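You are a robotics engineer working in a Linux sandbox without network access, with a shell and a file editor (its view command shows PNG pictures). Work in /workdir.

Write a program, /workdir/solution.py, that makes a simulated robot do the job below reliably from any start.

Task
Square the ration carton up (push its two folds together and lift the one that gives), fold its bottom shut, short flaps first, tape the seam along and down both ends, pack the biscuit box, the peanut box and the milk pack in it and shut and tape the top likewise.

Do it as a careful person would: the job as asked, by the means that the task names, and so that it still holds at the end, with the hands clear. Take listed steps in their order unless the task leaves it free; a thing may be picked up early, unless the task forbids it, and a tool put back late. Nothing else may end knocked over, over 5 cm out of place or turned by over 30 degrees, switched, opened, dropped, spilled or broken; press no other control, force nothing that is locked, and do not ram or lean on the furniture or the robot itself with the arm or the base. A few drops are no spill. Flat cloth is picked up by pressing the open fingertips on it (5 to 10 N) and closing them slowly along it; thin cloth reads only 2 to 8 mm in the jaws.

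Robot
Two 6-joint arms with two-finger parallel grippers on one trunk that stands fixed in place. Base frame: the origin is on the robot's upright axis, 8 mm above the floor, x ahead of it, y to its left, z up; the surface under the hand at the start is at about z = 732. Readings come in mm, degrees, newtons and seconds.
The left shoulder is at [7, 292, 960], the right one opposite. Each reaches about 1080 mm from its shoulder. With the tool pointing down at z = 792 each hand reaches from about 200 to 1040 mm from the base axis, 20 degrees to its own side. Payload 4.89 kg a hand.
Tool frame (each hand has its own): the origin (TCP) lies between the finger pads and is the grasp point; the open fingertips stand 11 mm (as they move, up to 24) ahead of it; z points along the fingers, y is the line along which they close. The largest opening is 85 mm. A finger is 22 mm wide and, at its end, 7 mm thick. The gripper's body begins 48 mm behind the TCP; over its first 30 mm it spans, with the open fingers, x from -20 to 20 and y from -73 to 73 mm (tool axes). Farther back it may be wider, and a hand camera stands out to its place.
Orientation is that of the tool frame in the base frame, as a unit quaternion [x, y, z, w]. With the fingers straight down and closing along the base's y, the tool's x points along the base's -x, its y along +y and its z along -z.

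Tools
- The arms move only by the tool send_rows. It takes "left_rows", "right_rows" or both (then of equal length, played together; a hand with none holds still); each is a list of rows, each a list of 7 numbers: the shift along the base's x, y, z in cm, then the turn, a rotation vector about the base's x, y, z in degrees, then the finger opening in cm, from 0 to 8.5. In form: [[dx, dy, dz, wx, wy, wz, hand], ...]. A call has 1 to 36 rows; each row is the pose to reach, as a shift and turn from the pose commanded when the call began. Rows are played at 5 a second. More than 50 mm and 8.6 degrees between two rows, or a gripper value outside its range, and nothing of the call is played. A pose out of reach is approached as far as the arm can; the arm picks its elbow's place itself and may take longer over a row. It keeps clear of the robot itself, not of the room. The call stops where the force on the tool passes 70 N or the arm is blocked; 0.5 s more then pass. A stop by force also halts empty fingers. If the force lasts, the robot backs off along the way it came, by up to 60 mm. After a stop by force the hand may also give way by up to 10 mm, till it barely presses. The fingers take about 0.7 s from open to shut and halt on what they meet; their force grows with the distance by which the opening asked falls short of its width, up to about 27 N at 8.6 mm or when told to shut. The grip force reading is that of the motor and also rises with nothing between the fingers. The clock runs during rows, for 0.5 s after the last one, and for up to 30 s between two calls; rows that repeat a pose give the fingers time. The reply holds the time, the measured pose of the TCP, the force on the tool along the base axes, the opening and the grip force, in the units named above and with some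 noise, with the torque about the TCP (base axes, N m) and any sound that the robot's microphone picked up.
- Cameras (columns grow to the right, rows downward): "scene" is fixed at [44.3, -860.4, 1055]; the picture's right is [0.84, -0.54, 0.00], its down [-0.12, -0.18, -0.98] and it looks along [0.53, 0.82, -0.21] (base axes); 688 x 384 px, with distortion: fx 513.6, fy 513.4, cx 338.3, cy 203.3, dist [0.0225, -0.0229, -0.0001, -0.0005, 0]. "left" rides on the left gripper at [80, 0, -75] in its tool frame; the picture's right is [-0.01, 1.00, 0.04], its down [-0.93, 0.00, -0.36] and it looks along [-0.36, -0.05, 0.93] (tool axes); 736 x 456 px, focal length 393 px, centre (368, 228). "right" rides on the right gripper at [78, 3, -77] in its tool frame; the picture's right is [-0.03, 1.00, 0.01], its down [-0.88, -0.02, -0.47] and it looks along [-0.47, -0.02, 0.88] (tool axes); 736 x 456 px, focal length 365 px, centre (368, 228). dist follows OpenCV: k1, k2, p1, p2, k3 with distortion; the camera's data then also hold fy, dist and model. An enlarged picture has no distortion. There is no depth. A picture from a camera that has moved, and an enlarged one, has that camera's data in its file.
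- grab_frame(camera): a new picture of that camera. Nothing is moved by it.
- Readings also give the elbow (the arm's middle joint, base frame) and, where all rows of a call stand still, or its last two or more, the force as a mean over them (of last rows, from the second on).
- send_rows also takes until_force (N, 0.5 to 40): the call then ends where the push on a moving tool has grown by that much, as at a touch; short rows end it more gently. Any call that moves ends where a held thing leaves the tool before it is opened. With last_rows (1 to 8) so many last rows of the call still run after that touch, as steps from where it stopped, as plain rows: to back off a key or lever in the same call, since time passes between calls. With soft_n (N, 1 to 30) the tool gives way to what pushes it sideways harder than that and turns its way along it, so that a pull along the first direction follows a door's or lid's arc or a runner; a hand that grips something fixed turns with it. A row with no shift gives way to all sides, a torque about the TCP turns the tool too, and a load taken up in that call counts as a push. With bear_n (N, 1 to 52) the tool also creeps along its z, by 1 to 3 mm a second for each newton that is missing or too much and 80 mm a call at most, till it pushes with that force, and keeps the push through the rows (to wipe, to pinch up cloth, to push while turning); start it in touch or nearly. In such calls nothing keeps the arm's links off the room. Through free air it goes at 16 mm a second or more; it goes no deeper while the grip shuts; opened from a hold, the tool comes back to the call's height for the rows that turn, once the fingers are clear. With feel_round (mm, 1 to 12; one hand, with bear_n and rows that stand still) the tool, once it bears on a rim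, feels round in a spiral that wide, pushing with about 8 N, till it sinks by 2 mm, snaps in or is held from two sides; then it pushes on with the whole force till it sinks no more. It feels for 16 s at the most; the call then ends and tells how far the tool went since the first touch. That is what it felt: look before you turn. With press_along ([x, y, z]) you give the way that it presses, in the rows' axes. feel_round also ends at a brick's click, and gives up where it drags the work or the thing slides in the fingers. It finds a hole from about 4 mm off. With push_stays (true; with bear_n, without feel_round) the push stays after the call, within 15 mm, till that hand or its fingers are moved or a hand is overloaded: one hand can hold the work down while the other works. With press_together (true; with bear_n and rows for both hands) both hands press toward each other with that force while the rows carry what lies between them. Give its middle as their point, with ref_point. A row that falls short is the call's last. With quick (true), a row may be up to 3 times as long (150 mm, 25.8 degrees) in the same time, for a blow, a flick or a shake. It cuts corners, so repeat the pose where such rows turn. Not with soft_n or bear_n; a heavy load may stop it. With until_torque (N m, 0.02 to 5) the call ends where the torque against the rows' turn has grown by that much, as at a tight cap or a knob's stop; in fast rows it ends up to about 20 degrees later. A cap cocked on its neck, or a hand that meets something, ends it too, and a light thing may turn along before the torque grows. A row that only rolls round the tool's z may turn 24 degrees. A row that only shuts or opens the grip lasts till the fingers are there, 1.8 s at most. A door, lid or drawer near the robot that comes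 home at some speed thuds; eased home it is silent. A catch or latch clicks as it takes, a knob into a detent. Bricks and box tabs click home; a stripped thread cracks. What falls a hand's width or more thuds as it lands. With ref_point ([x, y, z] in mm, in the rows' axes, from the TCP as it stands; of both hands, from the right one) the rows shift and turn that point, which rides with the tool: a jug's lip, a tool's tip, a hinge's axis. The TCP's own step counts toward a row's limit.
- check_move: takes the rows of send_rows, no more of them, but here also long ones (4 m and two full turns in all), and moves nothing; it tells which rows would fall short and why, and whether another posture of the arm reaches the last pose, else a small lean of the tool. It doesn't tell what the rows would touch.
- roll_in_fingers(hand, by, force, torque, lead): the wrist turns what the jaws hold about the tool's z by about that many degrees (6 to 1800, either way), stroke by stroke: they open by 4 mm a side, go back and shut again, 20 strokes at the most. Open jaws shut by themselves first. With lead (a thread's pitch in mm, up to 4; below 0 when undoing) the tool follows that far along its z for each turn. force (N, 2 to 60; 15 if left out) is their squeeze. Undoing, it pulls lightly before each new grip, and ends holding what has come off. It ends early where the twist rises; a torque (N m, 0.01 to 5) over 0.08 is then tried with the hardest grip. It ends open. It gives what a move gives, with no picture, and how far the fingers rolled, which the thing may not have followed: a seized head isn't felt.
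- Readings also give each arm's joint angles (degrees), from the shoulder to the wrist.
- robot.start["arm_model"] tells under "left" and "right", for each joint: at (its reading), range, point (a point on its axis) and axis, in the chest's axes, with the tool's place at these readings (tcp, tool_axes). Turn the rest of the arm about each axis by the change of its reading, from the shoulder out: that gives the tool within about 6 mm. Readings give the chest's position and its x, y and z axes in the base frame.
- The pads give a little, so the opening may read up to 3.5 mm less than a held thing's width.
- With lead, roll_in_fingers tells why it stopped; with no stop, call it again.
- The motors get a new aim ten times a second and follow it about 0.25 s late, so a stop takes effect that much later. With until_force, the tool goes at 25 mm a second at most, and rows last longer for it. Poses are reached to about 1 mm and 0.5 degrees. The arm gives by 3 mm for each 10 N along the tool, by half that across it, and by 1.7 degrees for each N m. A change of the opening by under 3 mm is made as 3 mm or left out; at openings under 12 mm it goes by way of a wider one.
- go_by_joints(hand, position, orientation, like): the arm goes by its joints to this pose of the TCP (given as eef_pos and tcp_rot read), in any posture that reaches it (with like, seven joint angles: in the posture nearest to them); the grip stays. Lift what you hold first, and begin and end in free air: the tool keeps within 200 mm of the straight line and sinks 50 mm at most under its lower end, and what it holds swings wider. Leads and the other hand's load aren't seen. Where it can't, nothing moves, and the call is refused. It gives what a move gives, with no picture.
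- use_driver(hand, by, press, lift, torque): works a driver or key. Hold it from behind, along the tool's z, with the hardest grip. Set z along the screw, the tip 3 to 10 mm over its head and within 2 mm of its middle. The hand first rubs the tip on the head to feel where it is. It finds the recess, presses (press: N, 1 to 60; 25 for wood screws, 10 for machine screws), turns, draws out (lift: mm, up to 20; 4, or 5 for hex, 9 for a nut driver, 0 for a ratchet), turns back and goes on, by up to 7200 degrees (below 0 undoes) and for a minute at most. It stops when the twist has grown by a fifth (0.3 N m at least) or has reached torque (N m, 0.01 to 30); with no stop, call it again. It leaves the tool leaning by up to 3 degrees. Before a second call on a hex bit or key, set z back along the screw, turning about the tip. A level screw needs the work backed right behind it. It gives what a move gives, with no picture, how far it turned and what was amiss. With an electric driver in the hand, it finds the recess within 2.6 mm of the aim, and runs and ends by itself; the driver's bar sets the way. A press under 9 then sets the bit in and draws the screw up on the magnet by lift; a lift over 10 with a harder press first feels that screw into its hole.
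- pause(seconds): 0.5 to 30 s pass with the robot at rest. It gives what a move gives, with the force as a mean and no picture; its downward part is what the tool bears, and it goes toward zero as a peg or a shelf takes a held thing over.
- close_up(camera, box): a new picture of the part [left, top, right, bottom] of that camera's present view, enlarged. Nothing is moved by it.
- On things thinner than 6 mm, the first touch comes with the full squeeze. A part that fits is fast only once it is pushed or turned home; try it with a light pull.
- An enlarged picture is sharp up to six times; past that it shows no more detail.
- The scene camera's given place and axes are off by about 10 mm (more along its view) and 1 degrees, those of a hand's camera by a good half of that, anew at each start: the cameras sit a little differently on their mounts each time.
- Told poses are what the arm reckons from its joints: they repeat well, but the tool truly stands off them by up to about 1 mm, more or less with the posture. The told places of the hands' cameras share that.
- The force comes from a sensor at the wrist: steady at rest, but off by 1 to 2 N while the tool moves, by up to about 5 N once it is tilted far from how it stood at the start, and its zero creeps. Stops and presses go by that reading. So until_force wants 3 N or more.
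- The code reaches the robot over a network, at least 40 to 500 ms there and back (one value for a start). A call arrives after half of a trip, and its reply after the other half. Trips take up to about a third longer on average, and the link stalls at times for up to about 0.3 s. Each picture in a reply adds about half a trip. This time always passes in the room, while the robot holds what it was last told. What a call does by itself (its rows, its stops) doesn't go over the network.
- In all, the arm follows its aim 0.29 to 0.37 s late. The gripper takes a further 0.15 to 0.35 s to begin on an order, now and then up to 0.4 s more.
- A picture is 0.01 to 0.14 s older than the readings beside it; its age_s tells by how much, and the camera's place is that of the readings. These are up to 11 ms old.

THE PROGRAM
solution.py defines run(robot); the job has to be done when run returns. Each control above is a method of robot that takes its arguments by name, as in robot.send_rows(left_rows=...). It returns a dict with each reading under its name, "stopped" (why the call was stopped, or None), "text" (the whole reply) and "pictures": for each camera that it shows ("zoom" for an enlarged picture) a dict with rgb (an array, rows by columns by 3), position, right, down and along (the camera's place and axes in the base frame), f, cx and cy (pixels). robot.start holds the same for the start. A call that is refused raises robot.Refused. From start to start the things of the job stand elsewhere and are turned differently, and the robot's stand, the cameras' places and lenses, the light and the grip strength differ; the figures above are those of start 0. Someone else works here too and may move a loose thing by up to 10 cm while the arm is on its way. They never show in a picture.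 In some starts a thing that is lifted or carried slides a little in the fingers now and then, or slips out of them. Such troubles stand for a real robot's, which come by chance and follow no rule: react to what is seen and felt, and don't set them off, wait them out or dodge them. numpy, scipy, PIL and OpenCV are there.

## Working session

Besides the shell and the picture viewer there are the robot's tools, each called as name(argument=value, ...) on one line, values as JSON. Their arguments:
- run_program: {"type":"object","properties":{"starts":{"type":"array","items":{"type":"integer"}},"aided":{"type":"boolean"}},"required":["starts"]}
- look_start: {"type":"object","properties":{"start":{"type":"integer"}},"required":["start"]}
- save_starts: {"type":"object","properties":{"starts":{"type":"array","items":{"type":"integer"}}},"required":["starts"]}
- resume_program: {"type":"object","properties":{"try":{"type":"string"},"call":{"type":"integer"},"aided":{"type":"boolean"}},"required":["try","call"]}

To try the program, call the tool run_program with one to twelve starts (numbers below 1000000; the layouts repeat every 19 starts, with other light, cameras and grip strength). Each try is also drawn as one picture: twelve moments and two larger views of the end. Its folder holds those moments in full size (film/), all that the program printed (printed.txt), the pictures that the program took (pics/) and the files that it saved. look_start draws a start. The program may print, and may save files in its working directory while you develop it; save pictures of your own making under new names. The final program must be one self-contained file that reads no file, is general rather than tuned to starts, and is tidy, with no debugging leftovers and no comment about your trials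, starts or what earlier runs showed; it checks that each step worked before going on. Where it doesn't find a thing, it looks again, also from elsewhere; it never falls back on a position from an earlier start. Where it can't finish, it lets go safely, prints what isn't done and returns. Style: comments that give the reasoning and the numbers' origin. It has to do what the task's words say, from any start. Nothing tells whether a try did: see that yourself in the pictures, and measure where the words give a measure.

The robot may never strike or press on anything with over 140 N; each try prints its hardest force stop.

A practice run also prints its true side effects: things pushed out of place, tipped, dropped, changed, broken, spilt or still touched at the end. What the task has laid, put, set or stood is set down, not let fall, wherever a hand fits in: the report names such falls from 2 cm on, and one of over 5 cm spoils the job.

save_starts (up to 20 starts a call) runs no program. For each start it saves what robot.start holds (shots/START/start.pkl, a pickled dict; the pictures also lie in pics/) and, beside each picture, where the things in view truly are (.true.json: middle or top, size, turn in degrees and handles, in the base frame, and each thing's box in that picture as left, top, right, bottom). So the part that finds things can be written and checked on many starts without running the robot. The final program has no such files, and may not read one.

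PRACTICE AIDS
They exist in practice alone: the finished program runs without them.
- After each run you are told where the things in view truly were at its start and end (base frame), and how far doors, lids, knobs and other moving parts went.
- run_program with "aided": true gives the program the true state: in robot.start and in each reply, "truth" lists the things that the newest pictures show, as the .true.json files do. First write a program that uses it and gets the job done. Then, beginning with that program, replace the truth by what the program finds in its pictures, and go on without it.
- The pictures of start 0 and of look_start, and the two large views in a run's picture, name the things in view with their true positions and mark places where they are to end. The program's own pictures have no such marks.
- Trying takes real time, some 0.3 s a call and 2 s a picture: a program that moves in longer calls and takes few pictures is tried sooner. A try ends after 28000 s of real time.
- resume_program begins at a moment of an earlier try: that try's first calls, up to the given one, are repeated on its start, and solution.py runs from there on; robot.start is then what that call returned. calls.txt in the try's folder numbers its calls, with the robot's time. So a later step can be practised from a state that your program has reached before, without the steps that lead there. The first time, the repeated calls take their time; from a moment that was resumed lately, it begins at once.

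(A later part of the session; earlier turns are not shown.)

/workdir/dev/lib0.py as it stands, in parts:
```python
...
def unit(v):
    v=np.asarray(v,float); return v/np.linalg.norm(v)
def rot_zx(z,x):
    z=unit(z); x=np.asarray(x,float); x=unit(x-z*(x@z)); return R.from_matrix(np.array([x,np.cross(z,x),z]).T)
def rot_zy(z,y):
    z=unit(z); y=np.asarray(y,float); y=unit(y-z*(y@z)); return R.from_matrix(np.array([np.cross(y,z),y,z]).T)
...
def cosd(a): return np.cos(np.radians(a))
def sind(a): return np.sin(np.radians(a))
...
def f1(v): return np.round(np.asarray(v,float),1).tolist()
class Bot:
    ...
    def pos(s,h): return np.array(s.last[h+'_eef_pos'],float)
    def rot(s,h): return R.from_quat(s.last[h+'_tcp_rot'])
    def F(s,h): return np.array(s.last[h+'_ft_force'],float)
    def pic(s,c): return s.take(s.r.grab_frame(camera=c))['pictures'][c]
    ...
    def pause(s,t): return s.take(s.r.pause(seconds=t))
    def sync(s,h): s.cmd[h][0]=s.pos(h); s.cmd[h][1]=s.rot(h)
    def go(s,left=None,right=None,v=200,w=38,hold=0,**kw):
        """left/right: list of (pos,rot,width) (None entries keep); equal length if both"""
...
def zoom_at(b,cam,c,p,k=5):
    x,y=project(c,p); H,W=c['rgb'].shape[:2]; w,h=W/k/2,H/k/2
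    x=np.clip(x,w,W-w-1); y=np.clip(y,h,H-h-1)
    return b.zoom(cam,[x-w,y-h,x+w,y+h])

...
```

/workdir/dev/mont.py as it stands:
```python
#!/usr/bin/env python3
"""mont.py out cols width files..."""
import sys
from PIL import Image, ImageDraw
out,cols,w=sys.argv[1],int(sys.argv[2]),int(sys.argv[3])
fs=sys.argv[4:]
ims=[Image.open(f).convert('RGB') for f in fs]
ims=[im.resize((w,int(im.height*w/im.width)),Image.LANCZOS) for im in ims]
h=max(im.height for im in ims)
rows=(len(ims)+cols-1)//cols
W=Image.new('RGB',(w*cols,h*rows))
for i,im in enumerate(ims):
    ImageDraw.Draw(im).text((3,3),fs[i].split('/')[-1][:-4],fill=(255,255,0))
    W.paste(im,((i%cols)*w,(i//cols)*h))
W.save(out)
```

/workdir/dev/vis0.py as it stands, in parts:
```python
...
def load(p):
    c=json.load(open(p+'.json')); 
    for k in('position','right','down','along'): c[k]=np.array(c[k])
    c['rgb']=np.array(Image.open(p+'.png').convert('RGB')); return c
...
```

```bash
cd /workdir && python3 dev/mont.py dev/m.png 3 620 $(ls runs/021_start9/pics/*zoom.png | sed -n '1p;3p;4p;6p;8p;9p'); python3 -c "
import pickle,numpy as np
L=pickle.load(open('runs/021_start9/log.pkl','rb'))
for i,r in enumerate(L[6:41],6):
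    if 'right_eef_pos' in r: print(i,r['right_eef_pos'],r['right_ft_force'],r['right_ft_torque'])
"
```

```text
6 [764.4, -231.2, 1144.5] [0.1, -0.7, -5.4] [0.16, 0.23, 0.05]
7 [764.1, -231.0, 1141.6] [0.4, -0.6, -4.8] [0.17, 0.24, 0.09]
8 [729.4, -230.1, 1142.2] [0.2, -0.6, -6.0] [0.24, 0.24, 0.04]
9 [729.4, -230.1, 1141.4] [0.0, -0.5, -4.1] [0.28, 0.25, 0.03]
11 [729.4, -230.1, 1141.4] [0.0, -0.4, -4.1] [0.28, 0.24, 0.04]
12 [729.1, -229.9, 1141.1] [0.2, -0.6, -3.8] [0.23, 0.2, 0.03]
13 [729.1, -229.9, 1141.1] [0.2, -0.9, -4.0] [0.29, 0.19, 0.04]
14 [729.1, -229.9, 1141.1] [0.2, -0.4, -4.1] [0.26, 0.19, 0.02]
15 [728.8, -230.0, 1140.8] [0.6, -0.5, 0.5] [0.24, 0.17, 0.06]
16 [729.3, -230.4, 1141.0] [0.0, -0.5, -6.0] [0.25, 0.22, 0.02]
17 [729.0, -230.2, 1140.8] [0.2, -0.8, -4.0] [0.25, 0.19, 0.03]
18 [694.5, -228.8, 1141.1] [0.6, -0.9, -2.5] [0.26, 0.17, 0.05]
19 [694.5, -228.8, 1141.1] [0.8, -0.6, -2.6] [0.24, 0.18, 0.07]
20 [694.5, -228.8, 1141.1] [0.6, -0.8, -2.5] [0.24, 0.16, 0.08]
21 [694.5, -228.8, 1141.1] [0.5, -0.8, -2.5] [0.28, 0.15, 0.06]
22 [694.5, -228.8, 1141.1] [0.7, -0.5, -2.7] [0.27, 0.16, 0.07]
23 [694.5, -228.8, 1141.1] [0.9, -0.6, -2.7] [0.26, 0.18, 0.08]
24 [694.3, -228.5, 1141.3] [0.3, -0.8, -6.0] [0.26, 0.24, 0.07]
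26 [694.3, -228.7, 1141.1] [0.5, -0.8, -2.9] [0.24, 0.21, 0.07]
27 [694.0, -228.8, 1141.1] [0.6, -0.8, 1.1] [0.25, 0.18, 0.08]
28 [694.0, -228.8, 1141.1] [0.5, -0.9, 0.9] [0.28, 0.18, 0.06]
29 [694.4, -229.3, 1141.1] [0.6, -0.3, -2.1] [0.33, 0.22, 0.1]
30 [694.0, -229.3, 1141.1] [0.5, -0.6, 0.6] [0.37, 0.16, 0.08]
31 [694.0, -229.3, 1141.1] [0.4, -0.4, 1.0] [0.32, 0.17, 0.05]
32 [693.5, -228.9, 1140.9] [0.8, -0.4, -2.3] [0.29, 0.16, 0.06]
33 [673.8, -228.5, 1141.1] [1.2, -0.7, 0.8] [0.33, 0.05, 0.07]
34 [673.8, -228.5, 1141.1] [1.3, -0.6, 0.8] [0.31, 0.07, 0.08]
35 [673.5, -228.3, 1141.2] [0.9, -0.6, -1.9] [0.24, 0.18, 0.06]
36 [673.6, -228.3, 1141.2] [1.0, -0.6, -2.5] [0.25, 0.18, 0.1]
37 [673.8, -228.4, 1141.2] [0.7, -0.7, 0.3] [0.31, 0.23, 0.09]
38 [673.8, -228.3, 1141.2] [0.8, -0.6, 0.5] [0.28, 0.24, 0.11]
39 [673.8, -228.3, 1141.2] [0.4, -0.5, 0.3] [0.29, 0.2, 0.07]
```

View /workdir/dev/m.png

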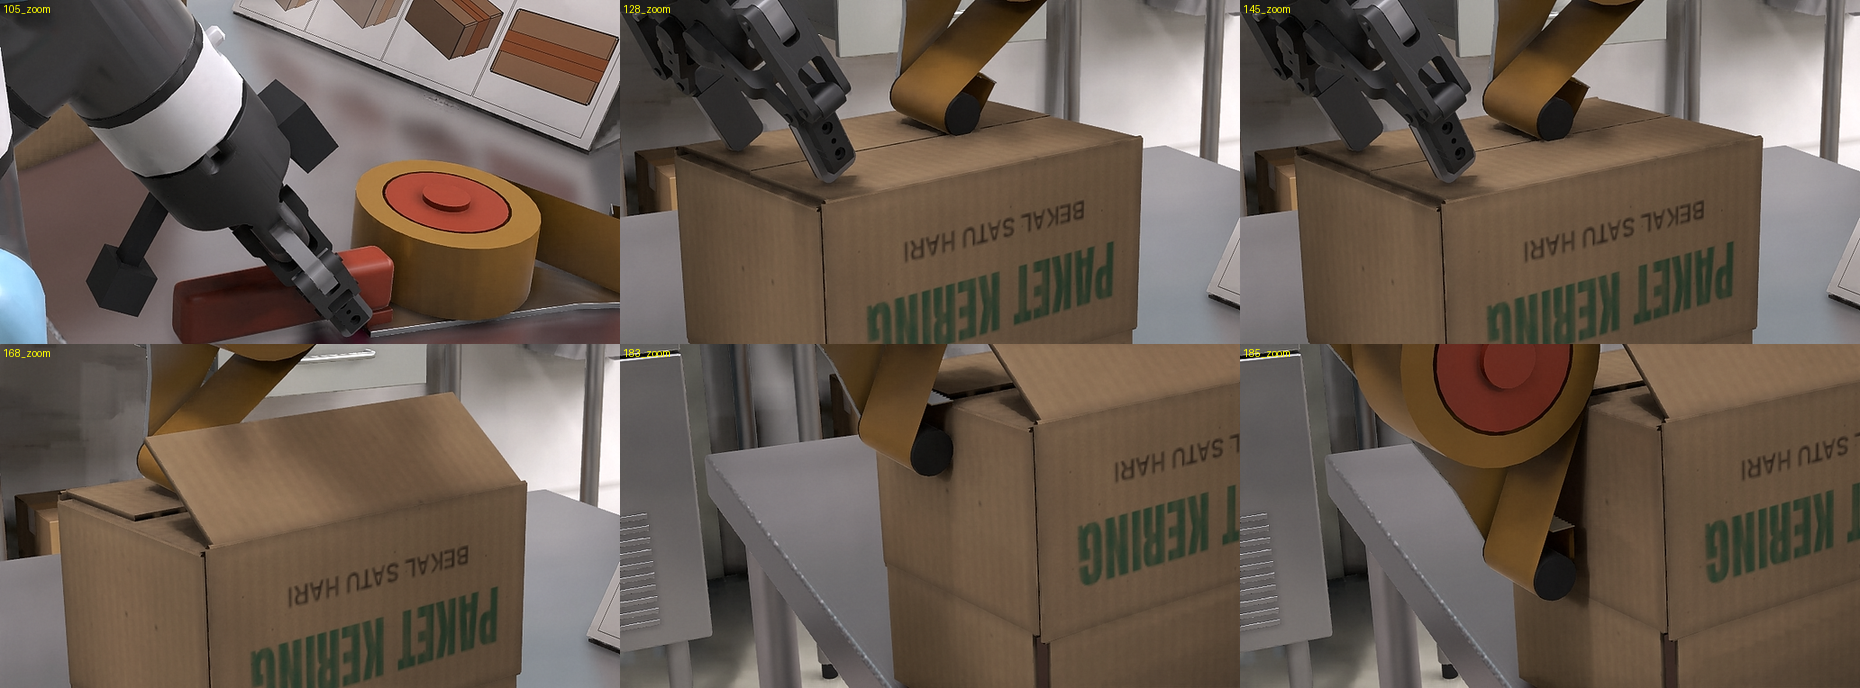

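```bash
cd /workdir && python3 dev/mont.py dev/m.png 3 620 runs/013_start9/pics/0{06,09,12}_right.png runs/002_start0/pics/0{10,17,20}_right.png; python3 -c "
import pickle,numpy as np
L=pickle.load(open('runs/013_start9/log.pkl','rb'))
for i,r in enumerate(L[:12]):
    if 'right_eef_pos' in r: print(i,r['right_eef_pos'],r['right_ft_force'],r['right_ft_torque'],r['right_gripper_force'],r['right_gripper_width'])
L=pickle.load(open('runs/019_start9/log.pkl','rb'))
for i,r in enumerate(L[:20]):
    if 'right_eef_pos' in r: print(i,r['right_eef_pos'],r['right_ft_force'],r['right_ft_torque'],r['right_gripper_force'],r['right_gripper_width'])
"
```

```text
0 [560.8, -419.5, 1040.5] [0.0, 0.0, 0.0] [0.0, 0.0, 0.0] 0.0 85.2
1 [588.1, -561.4, 827.1] [0.2, 0.7, -1.3] [-0.13, -0.08, -0.17] 0.1 60.4
3 [587.4, -561.1, 776.7] [0.3, 0.8, -1.2] [-0.13, -0.05, -0.18] 0.1 60.4
4 [587.6, -561.0, 776.9] [1.2, 0.3, 1.9] [-0.07, -0.03, -0.23] 32.5 22.0
6 [587.4, -560.5, 835.9] [-0.1, 0.6, -6.0] [-0.03, 0.23, -0.16] 32.7 22.0
8 [669.2, -407.6, 982.4] [0.0, -0.2, -5.4] [0.09, 0.3, -0.01] 33.0 22.0
10 [669.5, -408.0, 962.6] [0.5, -0.1, -3.7] [0.13, 0.14, 0.02] 32.6 22.0
11 [668.8, -408.2, 960.6] [-0.7, -0.6, 6.1] [0.15, -0.39, 0.03] 31.9 22.0
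0 [492.6, -231.4, 1132.0] [1.2, 0.0, 1.1] [0.14, -0.4, 0.04] 33.0 22.0
2 [492.3, -231.3, 1132.0] [1.3, -0.1, 0.8] [0.16, -0.42, 0.05] 32.2 22.0
3 [470.2, -230.2, 1124.1] [1.1, 0.1, 0.1] [0.23, -0.47, 0.04] 33.0 22.0
4 [448.8, -229.5, 1114.3] [0.6, 0.1, -0.6] [0.16, -0.48, -0.01] 32.6 22.0
5 [434.6, -228.9, 1106.8] [1.2, 0.3, 0.4] [0.19, -0.66, 0.04] 32.6 22.0
6 [425.1, -228.4, 1100.5] [0.2, 0.1, 2.0] [0.22, -0.9, 0.0] 33.0 22.0
7 [423.2, -228.4, 1099.3] [-2.9, 0.0, 7.4] [0.18, -1.05, 0.02] 32.3 22.0
8 [424.6, -229.1, 1096.5] [-1.2, 0.6, 7.4] [0.23, -1.36, 0.06] 33.0 22.4
9 [425.5, -228.6, 1092.0] [-1.4, 0.9, 8.2] [0.31, -1.52, 0.07] 32.6 23.6
10 [426.5, -228.2, 1087.7] [-1.6, 0.6, 8.6] [0.49, -1.72, 0.05] 32.9 24.4
11 [427.0, -228.4, 1082.5] [-1.3, 0.7, 8.8] [0.56, -1.77, 0.07] 32.6 25.6
12 [427.9, -228.2, 1078.2] [-1.8, 0.6, 9.6] [0.56, -1.96, 0.04] 32.2 26.4
13 [429.7, -228.4, 1068.0] [-1.2, 1.0, 9.7] [0.58, -2.07, 0.14] 31.7 29.1
14 [430.1, -228.1, 1058.5] [-1.4, 1.2, 9.2] [0.62, -2.24, 0.18] 31.1 31.6
15 [430.1, -228.6, 1042.2] [-0.8, 1.6, 6.7] [0.21, -2.04, 0.16] 32.9 34.4
17 [417.3, -228.2, 1047.9] [1.8, 0.7, 5.3] [0.12, -2.1, 0.06] 32.8 35.2
18 [491.1, -380.6, 1209.1] [0.3, 0.0, -6.1] [0.18, 0.25, 0.02] 32.9 22.0
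```

View /workdir/dev/m.png

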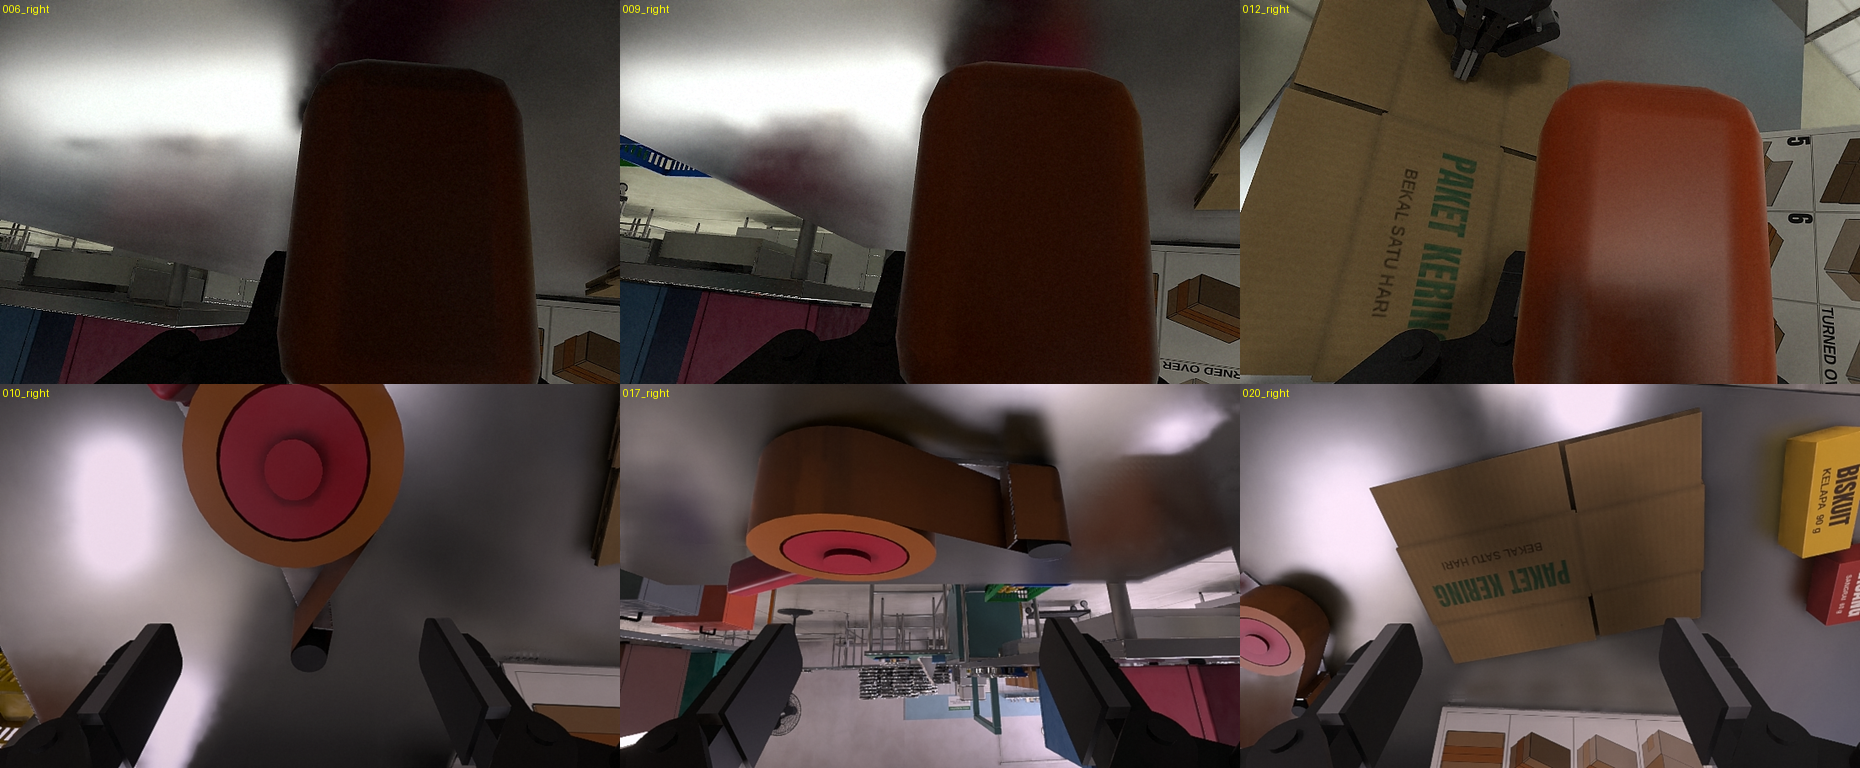

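```bash
cd /workdir
cat > dev/e18.py <<'E'
def edge(p,r,w=0,x=-11): return (np.asarray(p)-r.apply([x,0,24 if w==0 else 11]),r,w)
def main(b):
    sc=b.pic('scene')
    o=np.array([666.7,-224.7-8,737.3]); u=unit([-213,8,0]); v=np.cross(Z,u)
    P=lambda x,y,z:o+x*u+y*v+z*Z
    hr=rot_zx(-Z*cosd(30)-u*sind(30),u)
    tau=45; gr=rot_zy([sind(tau),0,-cosd(tau)],[0,1,0]); gp=np.array([-72,-16,39.]); roller=np.array([141,-50,28.])
    def gun(p,el,d=u):
        gx=-(d*cosd(el)+Z*sind(el)); gz=np.cross(Z,d); Gr=rot_zx(gz,gx)
        return (p+Gr.apply(gp-roller),Gr*gr,0)
    def rol(): p=b.pos('right')+(b.rot('right')*gr.inv()).apply(roller-gp)-o; return f1([p@u,p@v,p[2]])
    b.go(right=[gun(P(-140,0,220),80),gun(P(-90,0,215),80),gun(P(-90,0,201),80)],hold=4); F0=b.F('right'); b.pic('left')
    def rep(t,pic=True,at=P(-20,0,185)):
        if pic: zoom_at(b,'scene',sc,at,3)
        print(b.n,t,rol(),'dF',f1(b.F('right')-F0),'FL',f1(b.F('left')))
    def top(s,f,el=80):
        b.go(right=gun(P(s,0,rol()[2]),el),v=30,hold=8,bear_n=f,press_along=[0,0,-1]); rep('top %d %d'%(s,f),0); b.pause(0.5); rep('after',0); b.sync('right')
    top(-90,1); top(-60,1); top(-60,2.5); top(-30,2.5); rep('')
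    top(-30,6); top(0,6); rep('')
    top(0,12); top(15,12); rep('')
    top(-50,6); rep('back')
    for dz in (5,10,20,30,45,60): b.go(right=gun(P(-50,0,197+dz),80),v=40,hold=2); rep('up %d'%dz,dz==60)
E
cat dev/lib0.py dev/e18.py > solution.py
```

```text
(no output)
```

resume_program(try="016_start9", call=79)

```text
start 9: the program ran to its end; ended at 267 s after 32 calls; force stops 0; side effects: wj carton back bottom is still touched; wj carton front bottom is still touched; wj gun is still touched; picture: runs/022_start9/film.png
truly, at the start (base frame, mm): ration carton middle [664.0, -227.0, 739.0], turned -91.0 degrees; biscuit box middle [840.0, 89.0, 756.0], turned -165.0 degrees; ration carton inside top [614.0, -226.0, 811.0], turned -91.0 degrees; peanut box middle [834.0, 228.0, 754.0], turned 133.0 degrees; milk pack middle [739.0, 8.0, 788.0], turned -100.0 degrees; ration carton back bottom flap middle [570.0, -365.0, 748.0], turned to 0.0 degrees (shut 90.0, open 0.0); ration carton right bottom flap middle [573.0, -400.0, 742.0], turned to -0.0 degrees (shut 90.0, open 0.0); ration carton back wall middle [661.0, -367.0, 748.0], turned to 178.0 degrees (shut 90.0, open 0.0); ration carton right wall middle [661.0, -402.0, 742.0], turned to 2.0 degrees (shut 90.0, open 0.0); red tape gun middle [660.0, -577.0, 766.0], turned -25.0 degrees; ration carton right top flap middle [748.0, -403.0, 742.0], turned to -0.0 degrees (shut 90.0, open 0.0); ration carton back top flap middle [753.0, -368.0, 748.0], turned to 0.0 degrees (shut 90.0, open 0.0); ration carton front bottom flap middle [572.0, -225.0, 739.0], turned to 0.0 degrees (shut 90.0, open 0.0); ration carton left bottom flap middle [577.0, -190.0, 746.0], turned to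 0.0 degrees (shut 90.0, open 0.0); ration carton left wall middle [664.0, -192.0, 746.0], turned to 2.0 degrees (shut 90.0, open 0.0); ration carton front top flap middle [755.0, -229.0, 739.0], turned to 0.0 degrees (shut 90.0, open 0.0)
truly, at the end (base frame, mm): ration carton middle [670.0, -152.0, 864.0], turned 178.0 degrees; biscuit box middle [840.0, 89.0, 756.0], turned -165.0 degrees; ration carton inside top [668.0, -224.0, 914.0], turned 178.0 degrees; peanut box middle [834.0, 228.0, 754.0], turned 133.0 degrees; milk pack middle [739.0, 8.0, 788.0], turned -100.0 degrees; ration carton right bottom flap middle [596.0, -222.0, 916.0], turned to 90.0 degrees (shut 90.0, open 0.0); ration carton right wall middle [560.0, -220.0, 864.0], turned to 89.2 degrees (shut 90.0, open 0.0); ration carton back bottom flap middle [664.0, -260.0, 919.0], turned to 90.3 degrees (shut 90.0, open 0.0); ration carton front bottom flap middle [669.0, -188.0, 920.0], turned to 89.6 degrees (shut 90.0, open 0.0); red tape gun middle [744.0, -233.0, 1140.0], turned 16.0 degrees; ration carton back wall middle [663.0, -296.0, 864.0], turned to 90.8 degrees (shut 90.0, open 0.0); ration carton left bottom flap middle [738.0, -226.0, 916.0], turned to 90.0 degrees (shut 90.0, open 0.0); ration carton right top flap middle [560.0, -220.0, 777.0], turned to -0.0 degrees (shut 90.0, open 0.0); ration carton back top flap middle [663.0, -296.0, 773.0], turned to -0.8 degrees (shut 90.0, open 0.0); ration carton front top flap middle [670.0, -153.0, 773.0], turned to 1.8 degrees (shut 90.0, open 0.0); ration carton left wall middle [773.0, -228.0, 864.0], turned to 89.2 degrees (shut 90.0, open 0.0)
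truly, parts that move: ration carton back bottom flap turns from 90 (shut) to 0 (open) degrees: 0 at the start, 0 to 90.3 on the way, 90.3 at the end; ration carton right bottom flap turns from 90 (shut) to 0 (open) degrees: -0 at the start, -0 to 90 on the way, 90 at the end; ration carton back wall turns from 90 (shut) to 0 (open) degrees: 178 at the start, 90.3 to 178 on the way, 90.8 at the end; ration carton right wall turns from 90 (shut) to 0 (open) degrees: 2 at the start, 2 to 89.7 on the way, 89.2 at the end; ration carton right top flap turns from 90 (shut) to 0 (open) degrees: -0 at the start, -0 to -0 on the way, -0 at the end; ration carton back top flap turns from 90 (shut) to 0 (open) degrees: 0 at the start, -0.8 to 1.1 on the way, -0.8 at the end; ration carton front bottom flap turns from 90 (shut) to 0 (open) degrees: 0 at the start, 0 to 89.6 on the way, 89.6 at the end; ration carton left bottom flap turns from 90 (shut) to 0 (open) degrees: 0 at the start, 0 to 90 on the way, 90 at the end
   call 4 ['heard: rip']
4 top -90 1 [-89.5, -0.2, 197.2] dF [-0.4, -0.1, 3.7] FL [-4.8, -0.6, 13.9]
5 after [-89.9, -0.2, 197.2] dF [-0.5, -0.2, 3.4] FL [-4.6, -0.1, 13.8]
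6 top -60 1 [-60.1, -0.5, 197.2] dF [0.2, 0.0, 2.6] FL [-4.5, -0.3, 13.8]
7 after [-60.1, -0.5, 197.2] dF [0.5, -0.1, 2.8] FL [-4.5, -0.5, 13.9]
   call 8 ['heard: rip']
8 top -60 2 [-60.3, -0.4, 197.0] dF [-0.2, 0.0, 3.3] FL [-4.1, -0.1, 13.9]
9 after [-60.6, -0.6, 197.1] dF [-0.2, 0.1, 2.8] FL [-4.4, -0.3, 14.0]
   call 10 ['heard: rip']
10 top -30 2 [-29.4, 1.8, 196.7] dF [0.1, 0.1, 3.1] FL [-4.7, -0.5, 14.0]
11 after [-29.4, 1.8, 196.7] dF [0.0, 0.0, 2.7] FL [-4.4, 0.1, 13.8]
12  [-29.4, 1.8, 196.7] dF [0.0, 0.0, 2.7] FL [-4.4, 0.1, 13.8]
13 top -30 6 [-29.9, 0.2, 197.0] dF [-0.2, -0.8, 6.3] FL [-4.4, -0.2, 13.9]
14 after [-29.9, 0.2, 197.0] dF [-0.2, -0.9, 6.5] FL [-4.5, -0.3, 14.0]
   call 15 ['heard: rip']
15 top 0 6 [-1.3, -1.1, 197.0] dF [0.7, 0.4, 6.5] FL [-4.4, -0.2, 14.1]
16 after [-1.3, -1.0, 197.0] dF [0.8, 0.4, 6.3] FL [-4.2, -0.3, 13.7]
17  [-1.3, -1.0, 197.0] dF [0.8, 0.4, 6.3] FL [-4.2, -0.3, 13.7]
18 top 0 12 [-1.7, -1.0, 197.0] dF [0.2, 0.1, 11.5] FL [-4.1, 0.0, 13.5]
19 after [-1.7, -1.0, 197.0] dF [0.1, 0.2, 11.4] FL [-3.8, -0.3, 13.7]
   call 20 ['heard: rip']
20 top 15 12 [13.6, 0.6, 197.0] dF [1.4, 0.0, 12.9] FL [-3.9, -0.3, 13.6]
21 after [14.1, 0.8, 196.9] dF [1.4, 0.2, 13.0] FL [-4.1, -0.5, 13.4]
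22  [14.1, 0.8, 196.9] dF [1.4, 0.2, 13.0] FL [-4.1, -0.5, 13.4]
   call 23 ['heard: rip, rip']
23 top -50 6 [-45.4, 0.2, 197.0] dF [-1.0, -0.8, 7.0] FL [-3.9, 0.0, 13.8]
24 after [-45.4, 0.2, 197.0] dF [-1.0, -0.6, 7.0] FL [-4.3, -0.2, 13.8]
25 back [-45.4, 0.2, 197.0] dF [-1.0, -0.6, 7.0] FL [-4.3, -0.2, 13.8]
26 up 5 [-50.2, 0.9, 200.8] dF [-0.3, 0.0, -0.5] FL [-4.4, -0.4, 13.8]
27 up 10 [-51.0, 0.4, 205.5] dF [-0.1, 0.0, -0.9] FL [-4.5, 0.0, 13.9]
28 up 20 [-51.0, -0.3, 215.3] dF [-0.5, 0.2, -0.8] FL [-4.1, -0.1, 13.9]
29 up 30 [-51.1, -0.4, 225.2] dF [-0.2, -0.1, -0.7] FL [-4.5, -0.1, 13.7]
30 up 45 [-51.3, -0.4, 240.8] dF [-0.7, 0.0, -0.9] FL [-4.6, 0.1, 13.8]
32 up 60 [-51.4, -0.6, 255.4] dF [-0.2, -0.1, -0.8] FL [-4.6, -0.4, 13.9]
real 78
```

```bash
cd /workdir && python3 dev/mont.py dev/m.png 3 620 $(ls runs/022_start9/pics/*.png | tail -6); tail -3 runs/022_start9/calls.txt
```

```text
109 265.2 s send_rows
110 266.8 s send_rows
111 267.0 s close_up
```

View /workdir/dev/m.png

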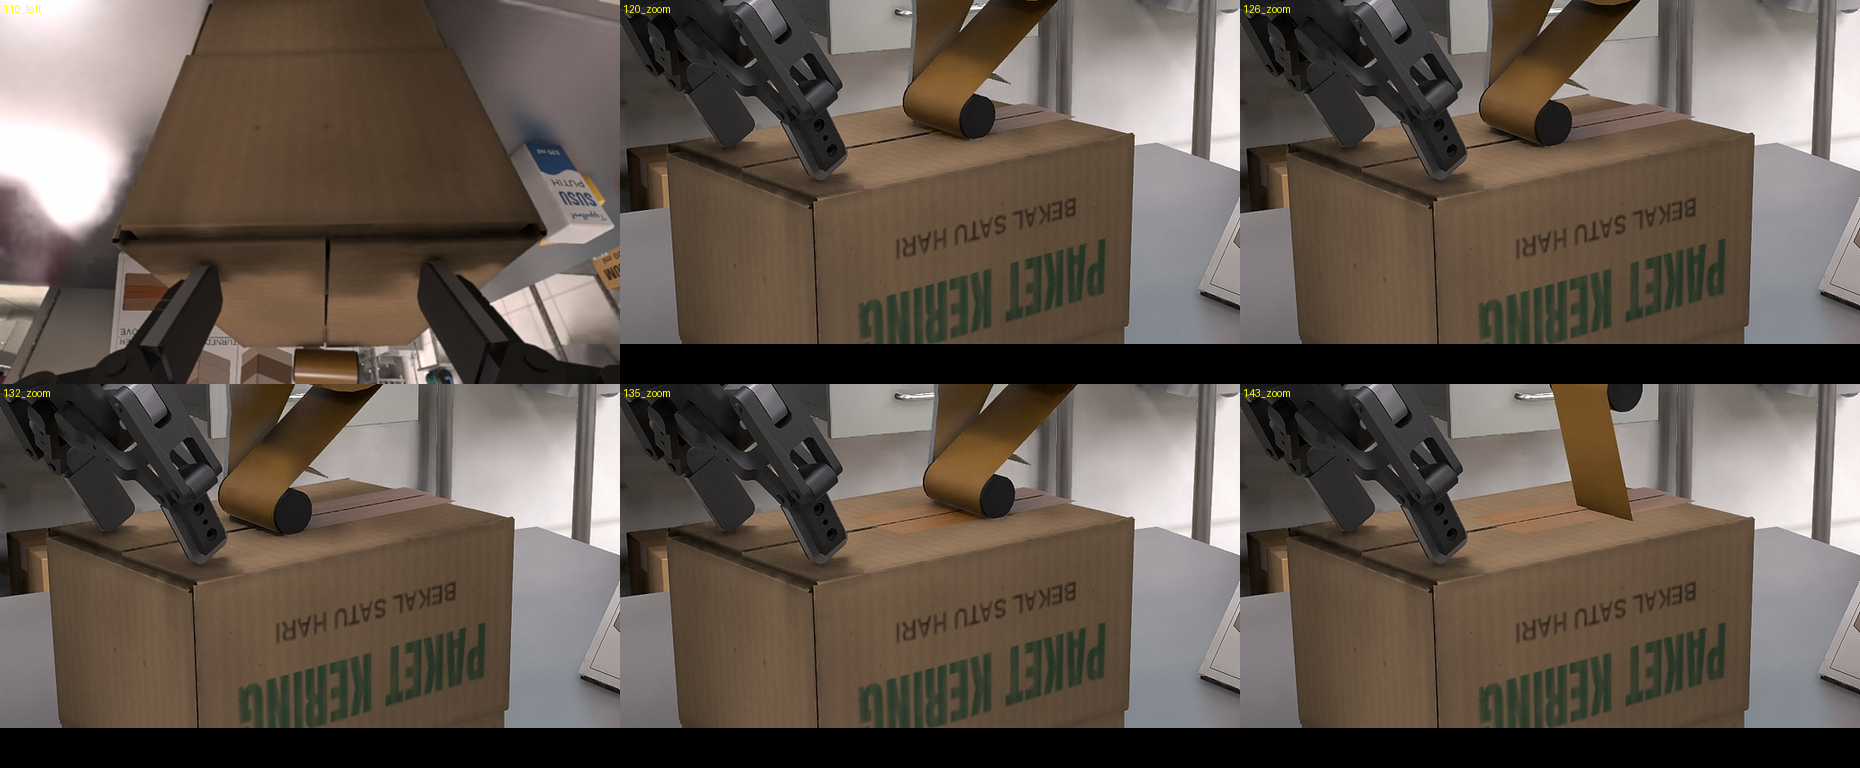

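```bash
cd /workdir
cat > dev/e19.py <<'E'
def edge(p,r,w=0,x=-11): return (np.asarray(p)-r.apply([x,0,24 if w==0 else 11]),r,w)
def main(b):
    sc=b.pic('scene')
    o=np.array([666.7,-224.7-8,737.3]); u=unit([-213,8,0]); v=np.cross(Z,u)
    P=lambda x,y,z:o+x*u+y*v+z*Z
    hr=rot_zx(-Z*cosd(30)-u*sind(30),u); r2=rot_zx(-Z*cosd(45)+v*sind(45),-v)
    tau=45; gr=rot_zy([sind(tau),0,-cosd(tau)],[0,1,0]); gp=np.array([-72,-16,39.]); roller=np.array([141,-50,28.])
    def gun(p,el,d=u):
        gx=-(d*cosd(el)+Z*sind(el)); gz=np.cross(Z,d); Gr=rot_zx(gz,gx)
        return (p+Gr.apply(gp-roller),Gr*gr,0)
    def rol(): p=b.pos('right')+(b.rot('right')*gr.inv()).apply(roller-gp)-o; return f1([p@u,p@v,p[2]])
    F0=b.F('right')
    def rep(t,pic=True,at=P(100,0,165)):
        if pic: zoom_at(b,'scene',sc,at,3)
        print(b.n,t,rol(),'dF',f1(b.F('right')-F0),'FL',f1(b.F('left')),b.last['right_gripper_width'])
    b.go(right=gun(P(-50,0,198),80),v=60)
    b.go(right=gun(P(0,0,197),80),v=50,hold=3,bear_n=5,press_along=[0,0,-1]); rep('0',0); b.sync('right')
    b.go(left=edge(P(85,-8,240),hr,85,11),v=60)
    b.go(left=[edge(P(85,-8,240),hr,85,11),edge(P(60,-128,260),r2,85,11),edge(P(-40,-128,260),r2,85,11)])
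    b.go(right=[gun(P(0,0,197),80),gun(P(100,0,197),60)],v=50,hold=3,bear_n=5,press_along=[0,0,-1]); rep('100',0); b.sync('right')
    b.go(left=edge(P(-40,-58,200),r2,85,11)); b.go(left=edge(P(-40,-58,173),r2,85,11),v=30)
    for a in (0,30,60,90): b.go(right=gun(P(107.5+10.5*sind(a),0,184+11*cosd(a)),60-a/6),v=40,hold=3); rep('c %d'%a,a==90)
    for z in (170,150,130):
        b.go(right=gun(P(rol()[0],0,z),45),v=30,hold=5,bear_n=4,press_along=f1(-u)); rep('z %d'%z,z==130); b.sync('right')
    for e in (50,55,60,65,70):
        b.go(right=gun(P(122+(e-50)*0.5,0,130),e),v=60,hold=3); rep('el %d'%e,e==70)
    b.go(right=gun(P(160,0,130),70),v=60,hold=3); rep('off',0)
    b.go(right=gun(P(160,0,250),70),v=100,hold=3); rep('up')
E
cat dev/lib0.py dev/e19.py > solution.py
```

```text
(no output)
```

resume_program(try="022_start9", call=111)

```text
start 9: the program ran to its end; ended at 319 s after 27 calls; force stops 0; side effects: wj carton front bottom is still touched; wj gun is still touched; picture: runs/023_start9/film.png
truly, at the start (base frame, mm): ration carton middle [664.0, -227.0, 739.0], turned -91.0 degrees; biscuit box middle [840.0, 89.0, 756.0], turned -165.0 degrees; ration carton inside top [614.0, -226.0, 811.0], turned -91.0 degrees; peanut box middle [834.0, 228.0, 754.0], turned 133.0 degrees; milk pack middle [739.0, 8.0, 788.0], turned -100.0 degrees; ration carton back bottom flap middle [570.0, -365.0, 748.0], turned to 0.0 degrees (shut 90.0, open 0.0); ration carton right bottom flap middle [573.0, -400.0, 742.0], turned to -0.0 degrees (shut 90.0, open 0.0); ration carton back wall middle [661.0, -367.0, 748.0], turned to 178.0 degrees (shut 90.0, open 0.0); ration carton right wall middle [661.0, -402.0, 742.0], turned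 to 2.0 degrees (shut 90.0, open 0.0); red tape gun middle [660.0, -577.0, 766.0], turned -25.0 degrees; ration carton right top flap middle [748.0, -403.0, 742.0], turned to -0.0 degrees (shut 90.0, open 0.0); ration carton back top flap middle [753.0, -368.0, 748.0], turned to 0.0 degrees (shut 90.0, open 0.0); ration carton front bottom flap middle [572.0, -225.0, 739.0], turned to 0.0 degrees (shut 90.0, open 0.0); ration carton left bottom flap middle [577.0, -190.0, 746.0], turned to 0.0 degrees (shut 90.0, open 0.0); ration carton left wall middle [664.0, -192.0, 746.0], turned to 2.0 degrees (shut 90.0, open 0.0); ration carton front top flap middle [755.0, -229.0, 739.0], turned to 0.0 degrees (shut 90.0, open 0.0)
truly, at the end (base frame, mm): ration carton middle [671.0, -153.0, 864.0], turned 178.0 degrees; biscuit box middle [840.0, 89.0, 756.0], turned -165.0 degrees; ration carton inside top [668.0, -224.0, 914.0], turned 178.0 degrees; peanut box middle [834.0, 228.0, 754.0], turned 133.0 degrees; milk pack middle [739.0, 8.0, 788.0], turned -100.0 degrees; ration carton front bottom flap middle [669.0, -188.0, 920.0], turned to 89.7 degrees (shut 90.0, open 0.0); ration carton left bottom flap middle [738.0, -227.0, 916.0], turned to 89.9 degrees (shut 90.0, open 0.0); ration carton back bottom flap middle [665.0, -261.0, 919.0], turned to 90.2 degrees (shut 90.0, open 0.0); red tape gun middle [509.0, -226.0, 1138.0], turned 4.0 degrees; ration carton left wall middle [774.0, -228.0, 864.0], turned to 89.2 degrees (shut 90.0, open 0.0); ration carton right bottom flap middle [596.0, -222.0, 916.0], turned to 89.9 degrees (shut 90.0, open 0.0); ration carton back wall middle [664.0, -296.0, 864.0], turned to 90.8 degrees (shut 90.0, open 0.0); ration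 carton front top flap middle [671.0, -154.0, 773.0], turned to 1.5 degrees (shut 90.0, open 0.0); ration carton right wall middle [560.0, -221.0, 864.0], turned to 89.2 degrees (shut 90.0, open 0.0); ration carton back top flap middle [664.0, -297.0, 773.0], turned to -0.5 degrees (shut 90.0, open 0.0); ration carton right top flap middle [560.0, -221.0, 777.0], turned to -0.0 degrees (shut 90.0, open 0.0)
truly, parts that move: ration carton back bottom flap turns from 90 (shut) to 0 (open) degrees: 0 at the start, 0 to 90.3 on the way, 90.2 at the end; ration carton right bottom flap turns from 90 (shut) to 0 (open) degrees: -0 at the start, -0 to 90 on the way, 89.9 at the end; ration carton back wall turns from 90 (shut) to 0 (open) degrees: 178 at the start, 90.8 to 178 on the way, 90.8 at the end; ration carton right wall turns from 90 (shut) to 0 (open) degrees: 2 at the start, 2 to 89.2 on the way, 89.2 at the end; ration carton right top flap turns from 90 (shut) to 0 (open) degrees: -0 at the start, -0 to -0 on the way, -0 at the end; ration carton back top flap turns from 90 (shut) to 0 (open) degrees: 0 at the start, -0.8 to 0 on the way, -0.5 at the end; ration carton front bottom flap turns from 90 (shut) to 0 (open) degrees: 0 at the start, 0 to 89.7 on the way, 89.7 at the end; ration carton left bottom flap turns from 90 (shut) to 0 (open) degrees: 0 at the start, 0 to 90 on the way, 89.9 at the end
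   call 3 ['heard: rip']
3 0 [-1.4, 0.6, 197.1] dF [1.1, 0.4, 7.3] FL [-4.2, -0.4, 13.9] 22.0
   call 4 ['stopped in row 4 (left hand): the held thing left the tool; the commanded pose is now the measured one']
   call 7 ['heard: rip, rip, rip']
7 100 [98.2, 0.2, 197.0] dF [-1.0, 0.4, 6.7] FL [-0.2, 1.6, 0.0] 22.0
10 c 0 [104.6, -0.9, 195.7] dF [0.5, -0.2, 7.9] FL [-0.5, 1.0, 18.3] 22.0
11 c 30 [115.9, -1.2, 189.6] dF [-1.1, 0.2, 1.3] FL [-0.9, 0.9, 18.1] 22.0
12 c 60 [120.8, -1.5, 184.4] dF [-0.8, 0.6, 0.0] FL [-0.7, 1.2, 18.4] 22.0
14 c 90 [121.6, -0.9, 179.9] dF [-1.9, 0.8, -0.2] FL [-0.4, 1.0, 18.2] 22.0
15 z 170 [121.0, -0.8, 165.7] dF [-2.9, 0.6, -0.5] FL [-0.4, 1.2, 18.2] 22.0
   call 16 ['heard: rip']
16 z 150 [120.4, -0.5, 148.7] dF [-4.8, 1.0, 0.0] FL [-0.3, 0.9, 18.1] 22.0
   call 17 ['heard: rip']
18 z 130 [120.1, -0.3, 129.3] dF [-5.7, 1.0, 0.0] FL [-0.1, 0.9, 18.2] 22.0
   call 19 ['heard: snap']
19 el 50 [121.3, 0.2, 130.1] dF [-4.4, 0.6, -0.7] FL [-0.8, 0.5, 18.8] 22.4
20 el 55 [123.3, 0.6, 130.6] dF [-4.9, 0.4, 0.4] FL [-0.5, 0.7, 18.9] 22.4
21 el 60 [126.7, 1.8, 132.0] dF [-8.1, 0.7, 3.6] FL [0.3, 0.3, 18.4] 22.4
22 el 65 [130.5, 1.9, 132.8] dF [-10.8, 0.7, 8.6] FL [0.7, 0.2, 18.5] 22.4
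24 el 70 [133.3, 1.1, 134.6] dF [-11.8, 0.8, 13.5] FL [1.3, -0.5, 18.0] 22.8
25 off [154.4, 0.6, 130.6] dF [-0.1, 0.1, 0.1] FL [-0.4, 0.6, 19.0] 22.0
27 up [154.0, 0.8, 251.5] dF [-0.6, 0.1, -0.5] FL [-0.3, 0.8, 18.9] 22.0
real 70
```

```bash
cd /workdir && python3 dev/mont.py dev/m.png 2 700 $(ls runs/023_start9/pics/*.png | tail -4); tail -3 runs/023_start9/calls.txt
```

```text
136 315.8 s send_rows
137 318.4 s send_rows
138 318.5 s close_up
```

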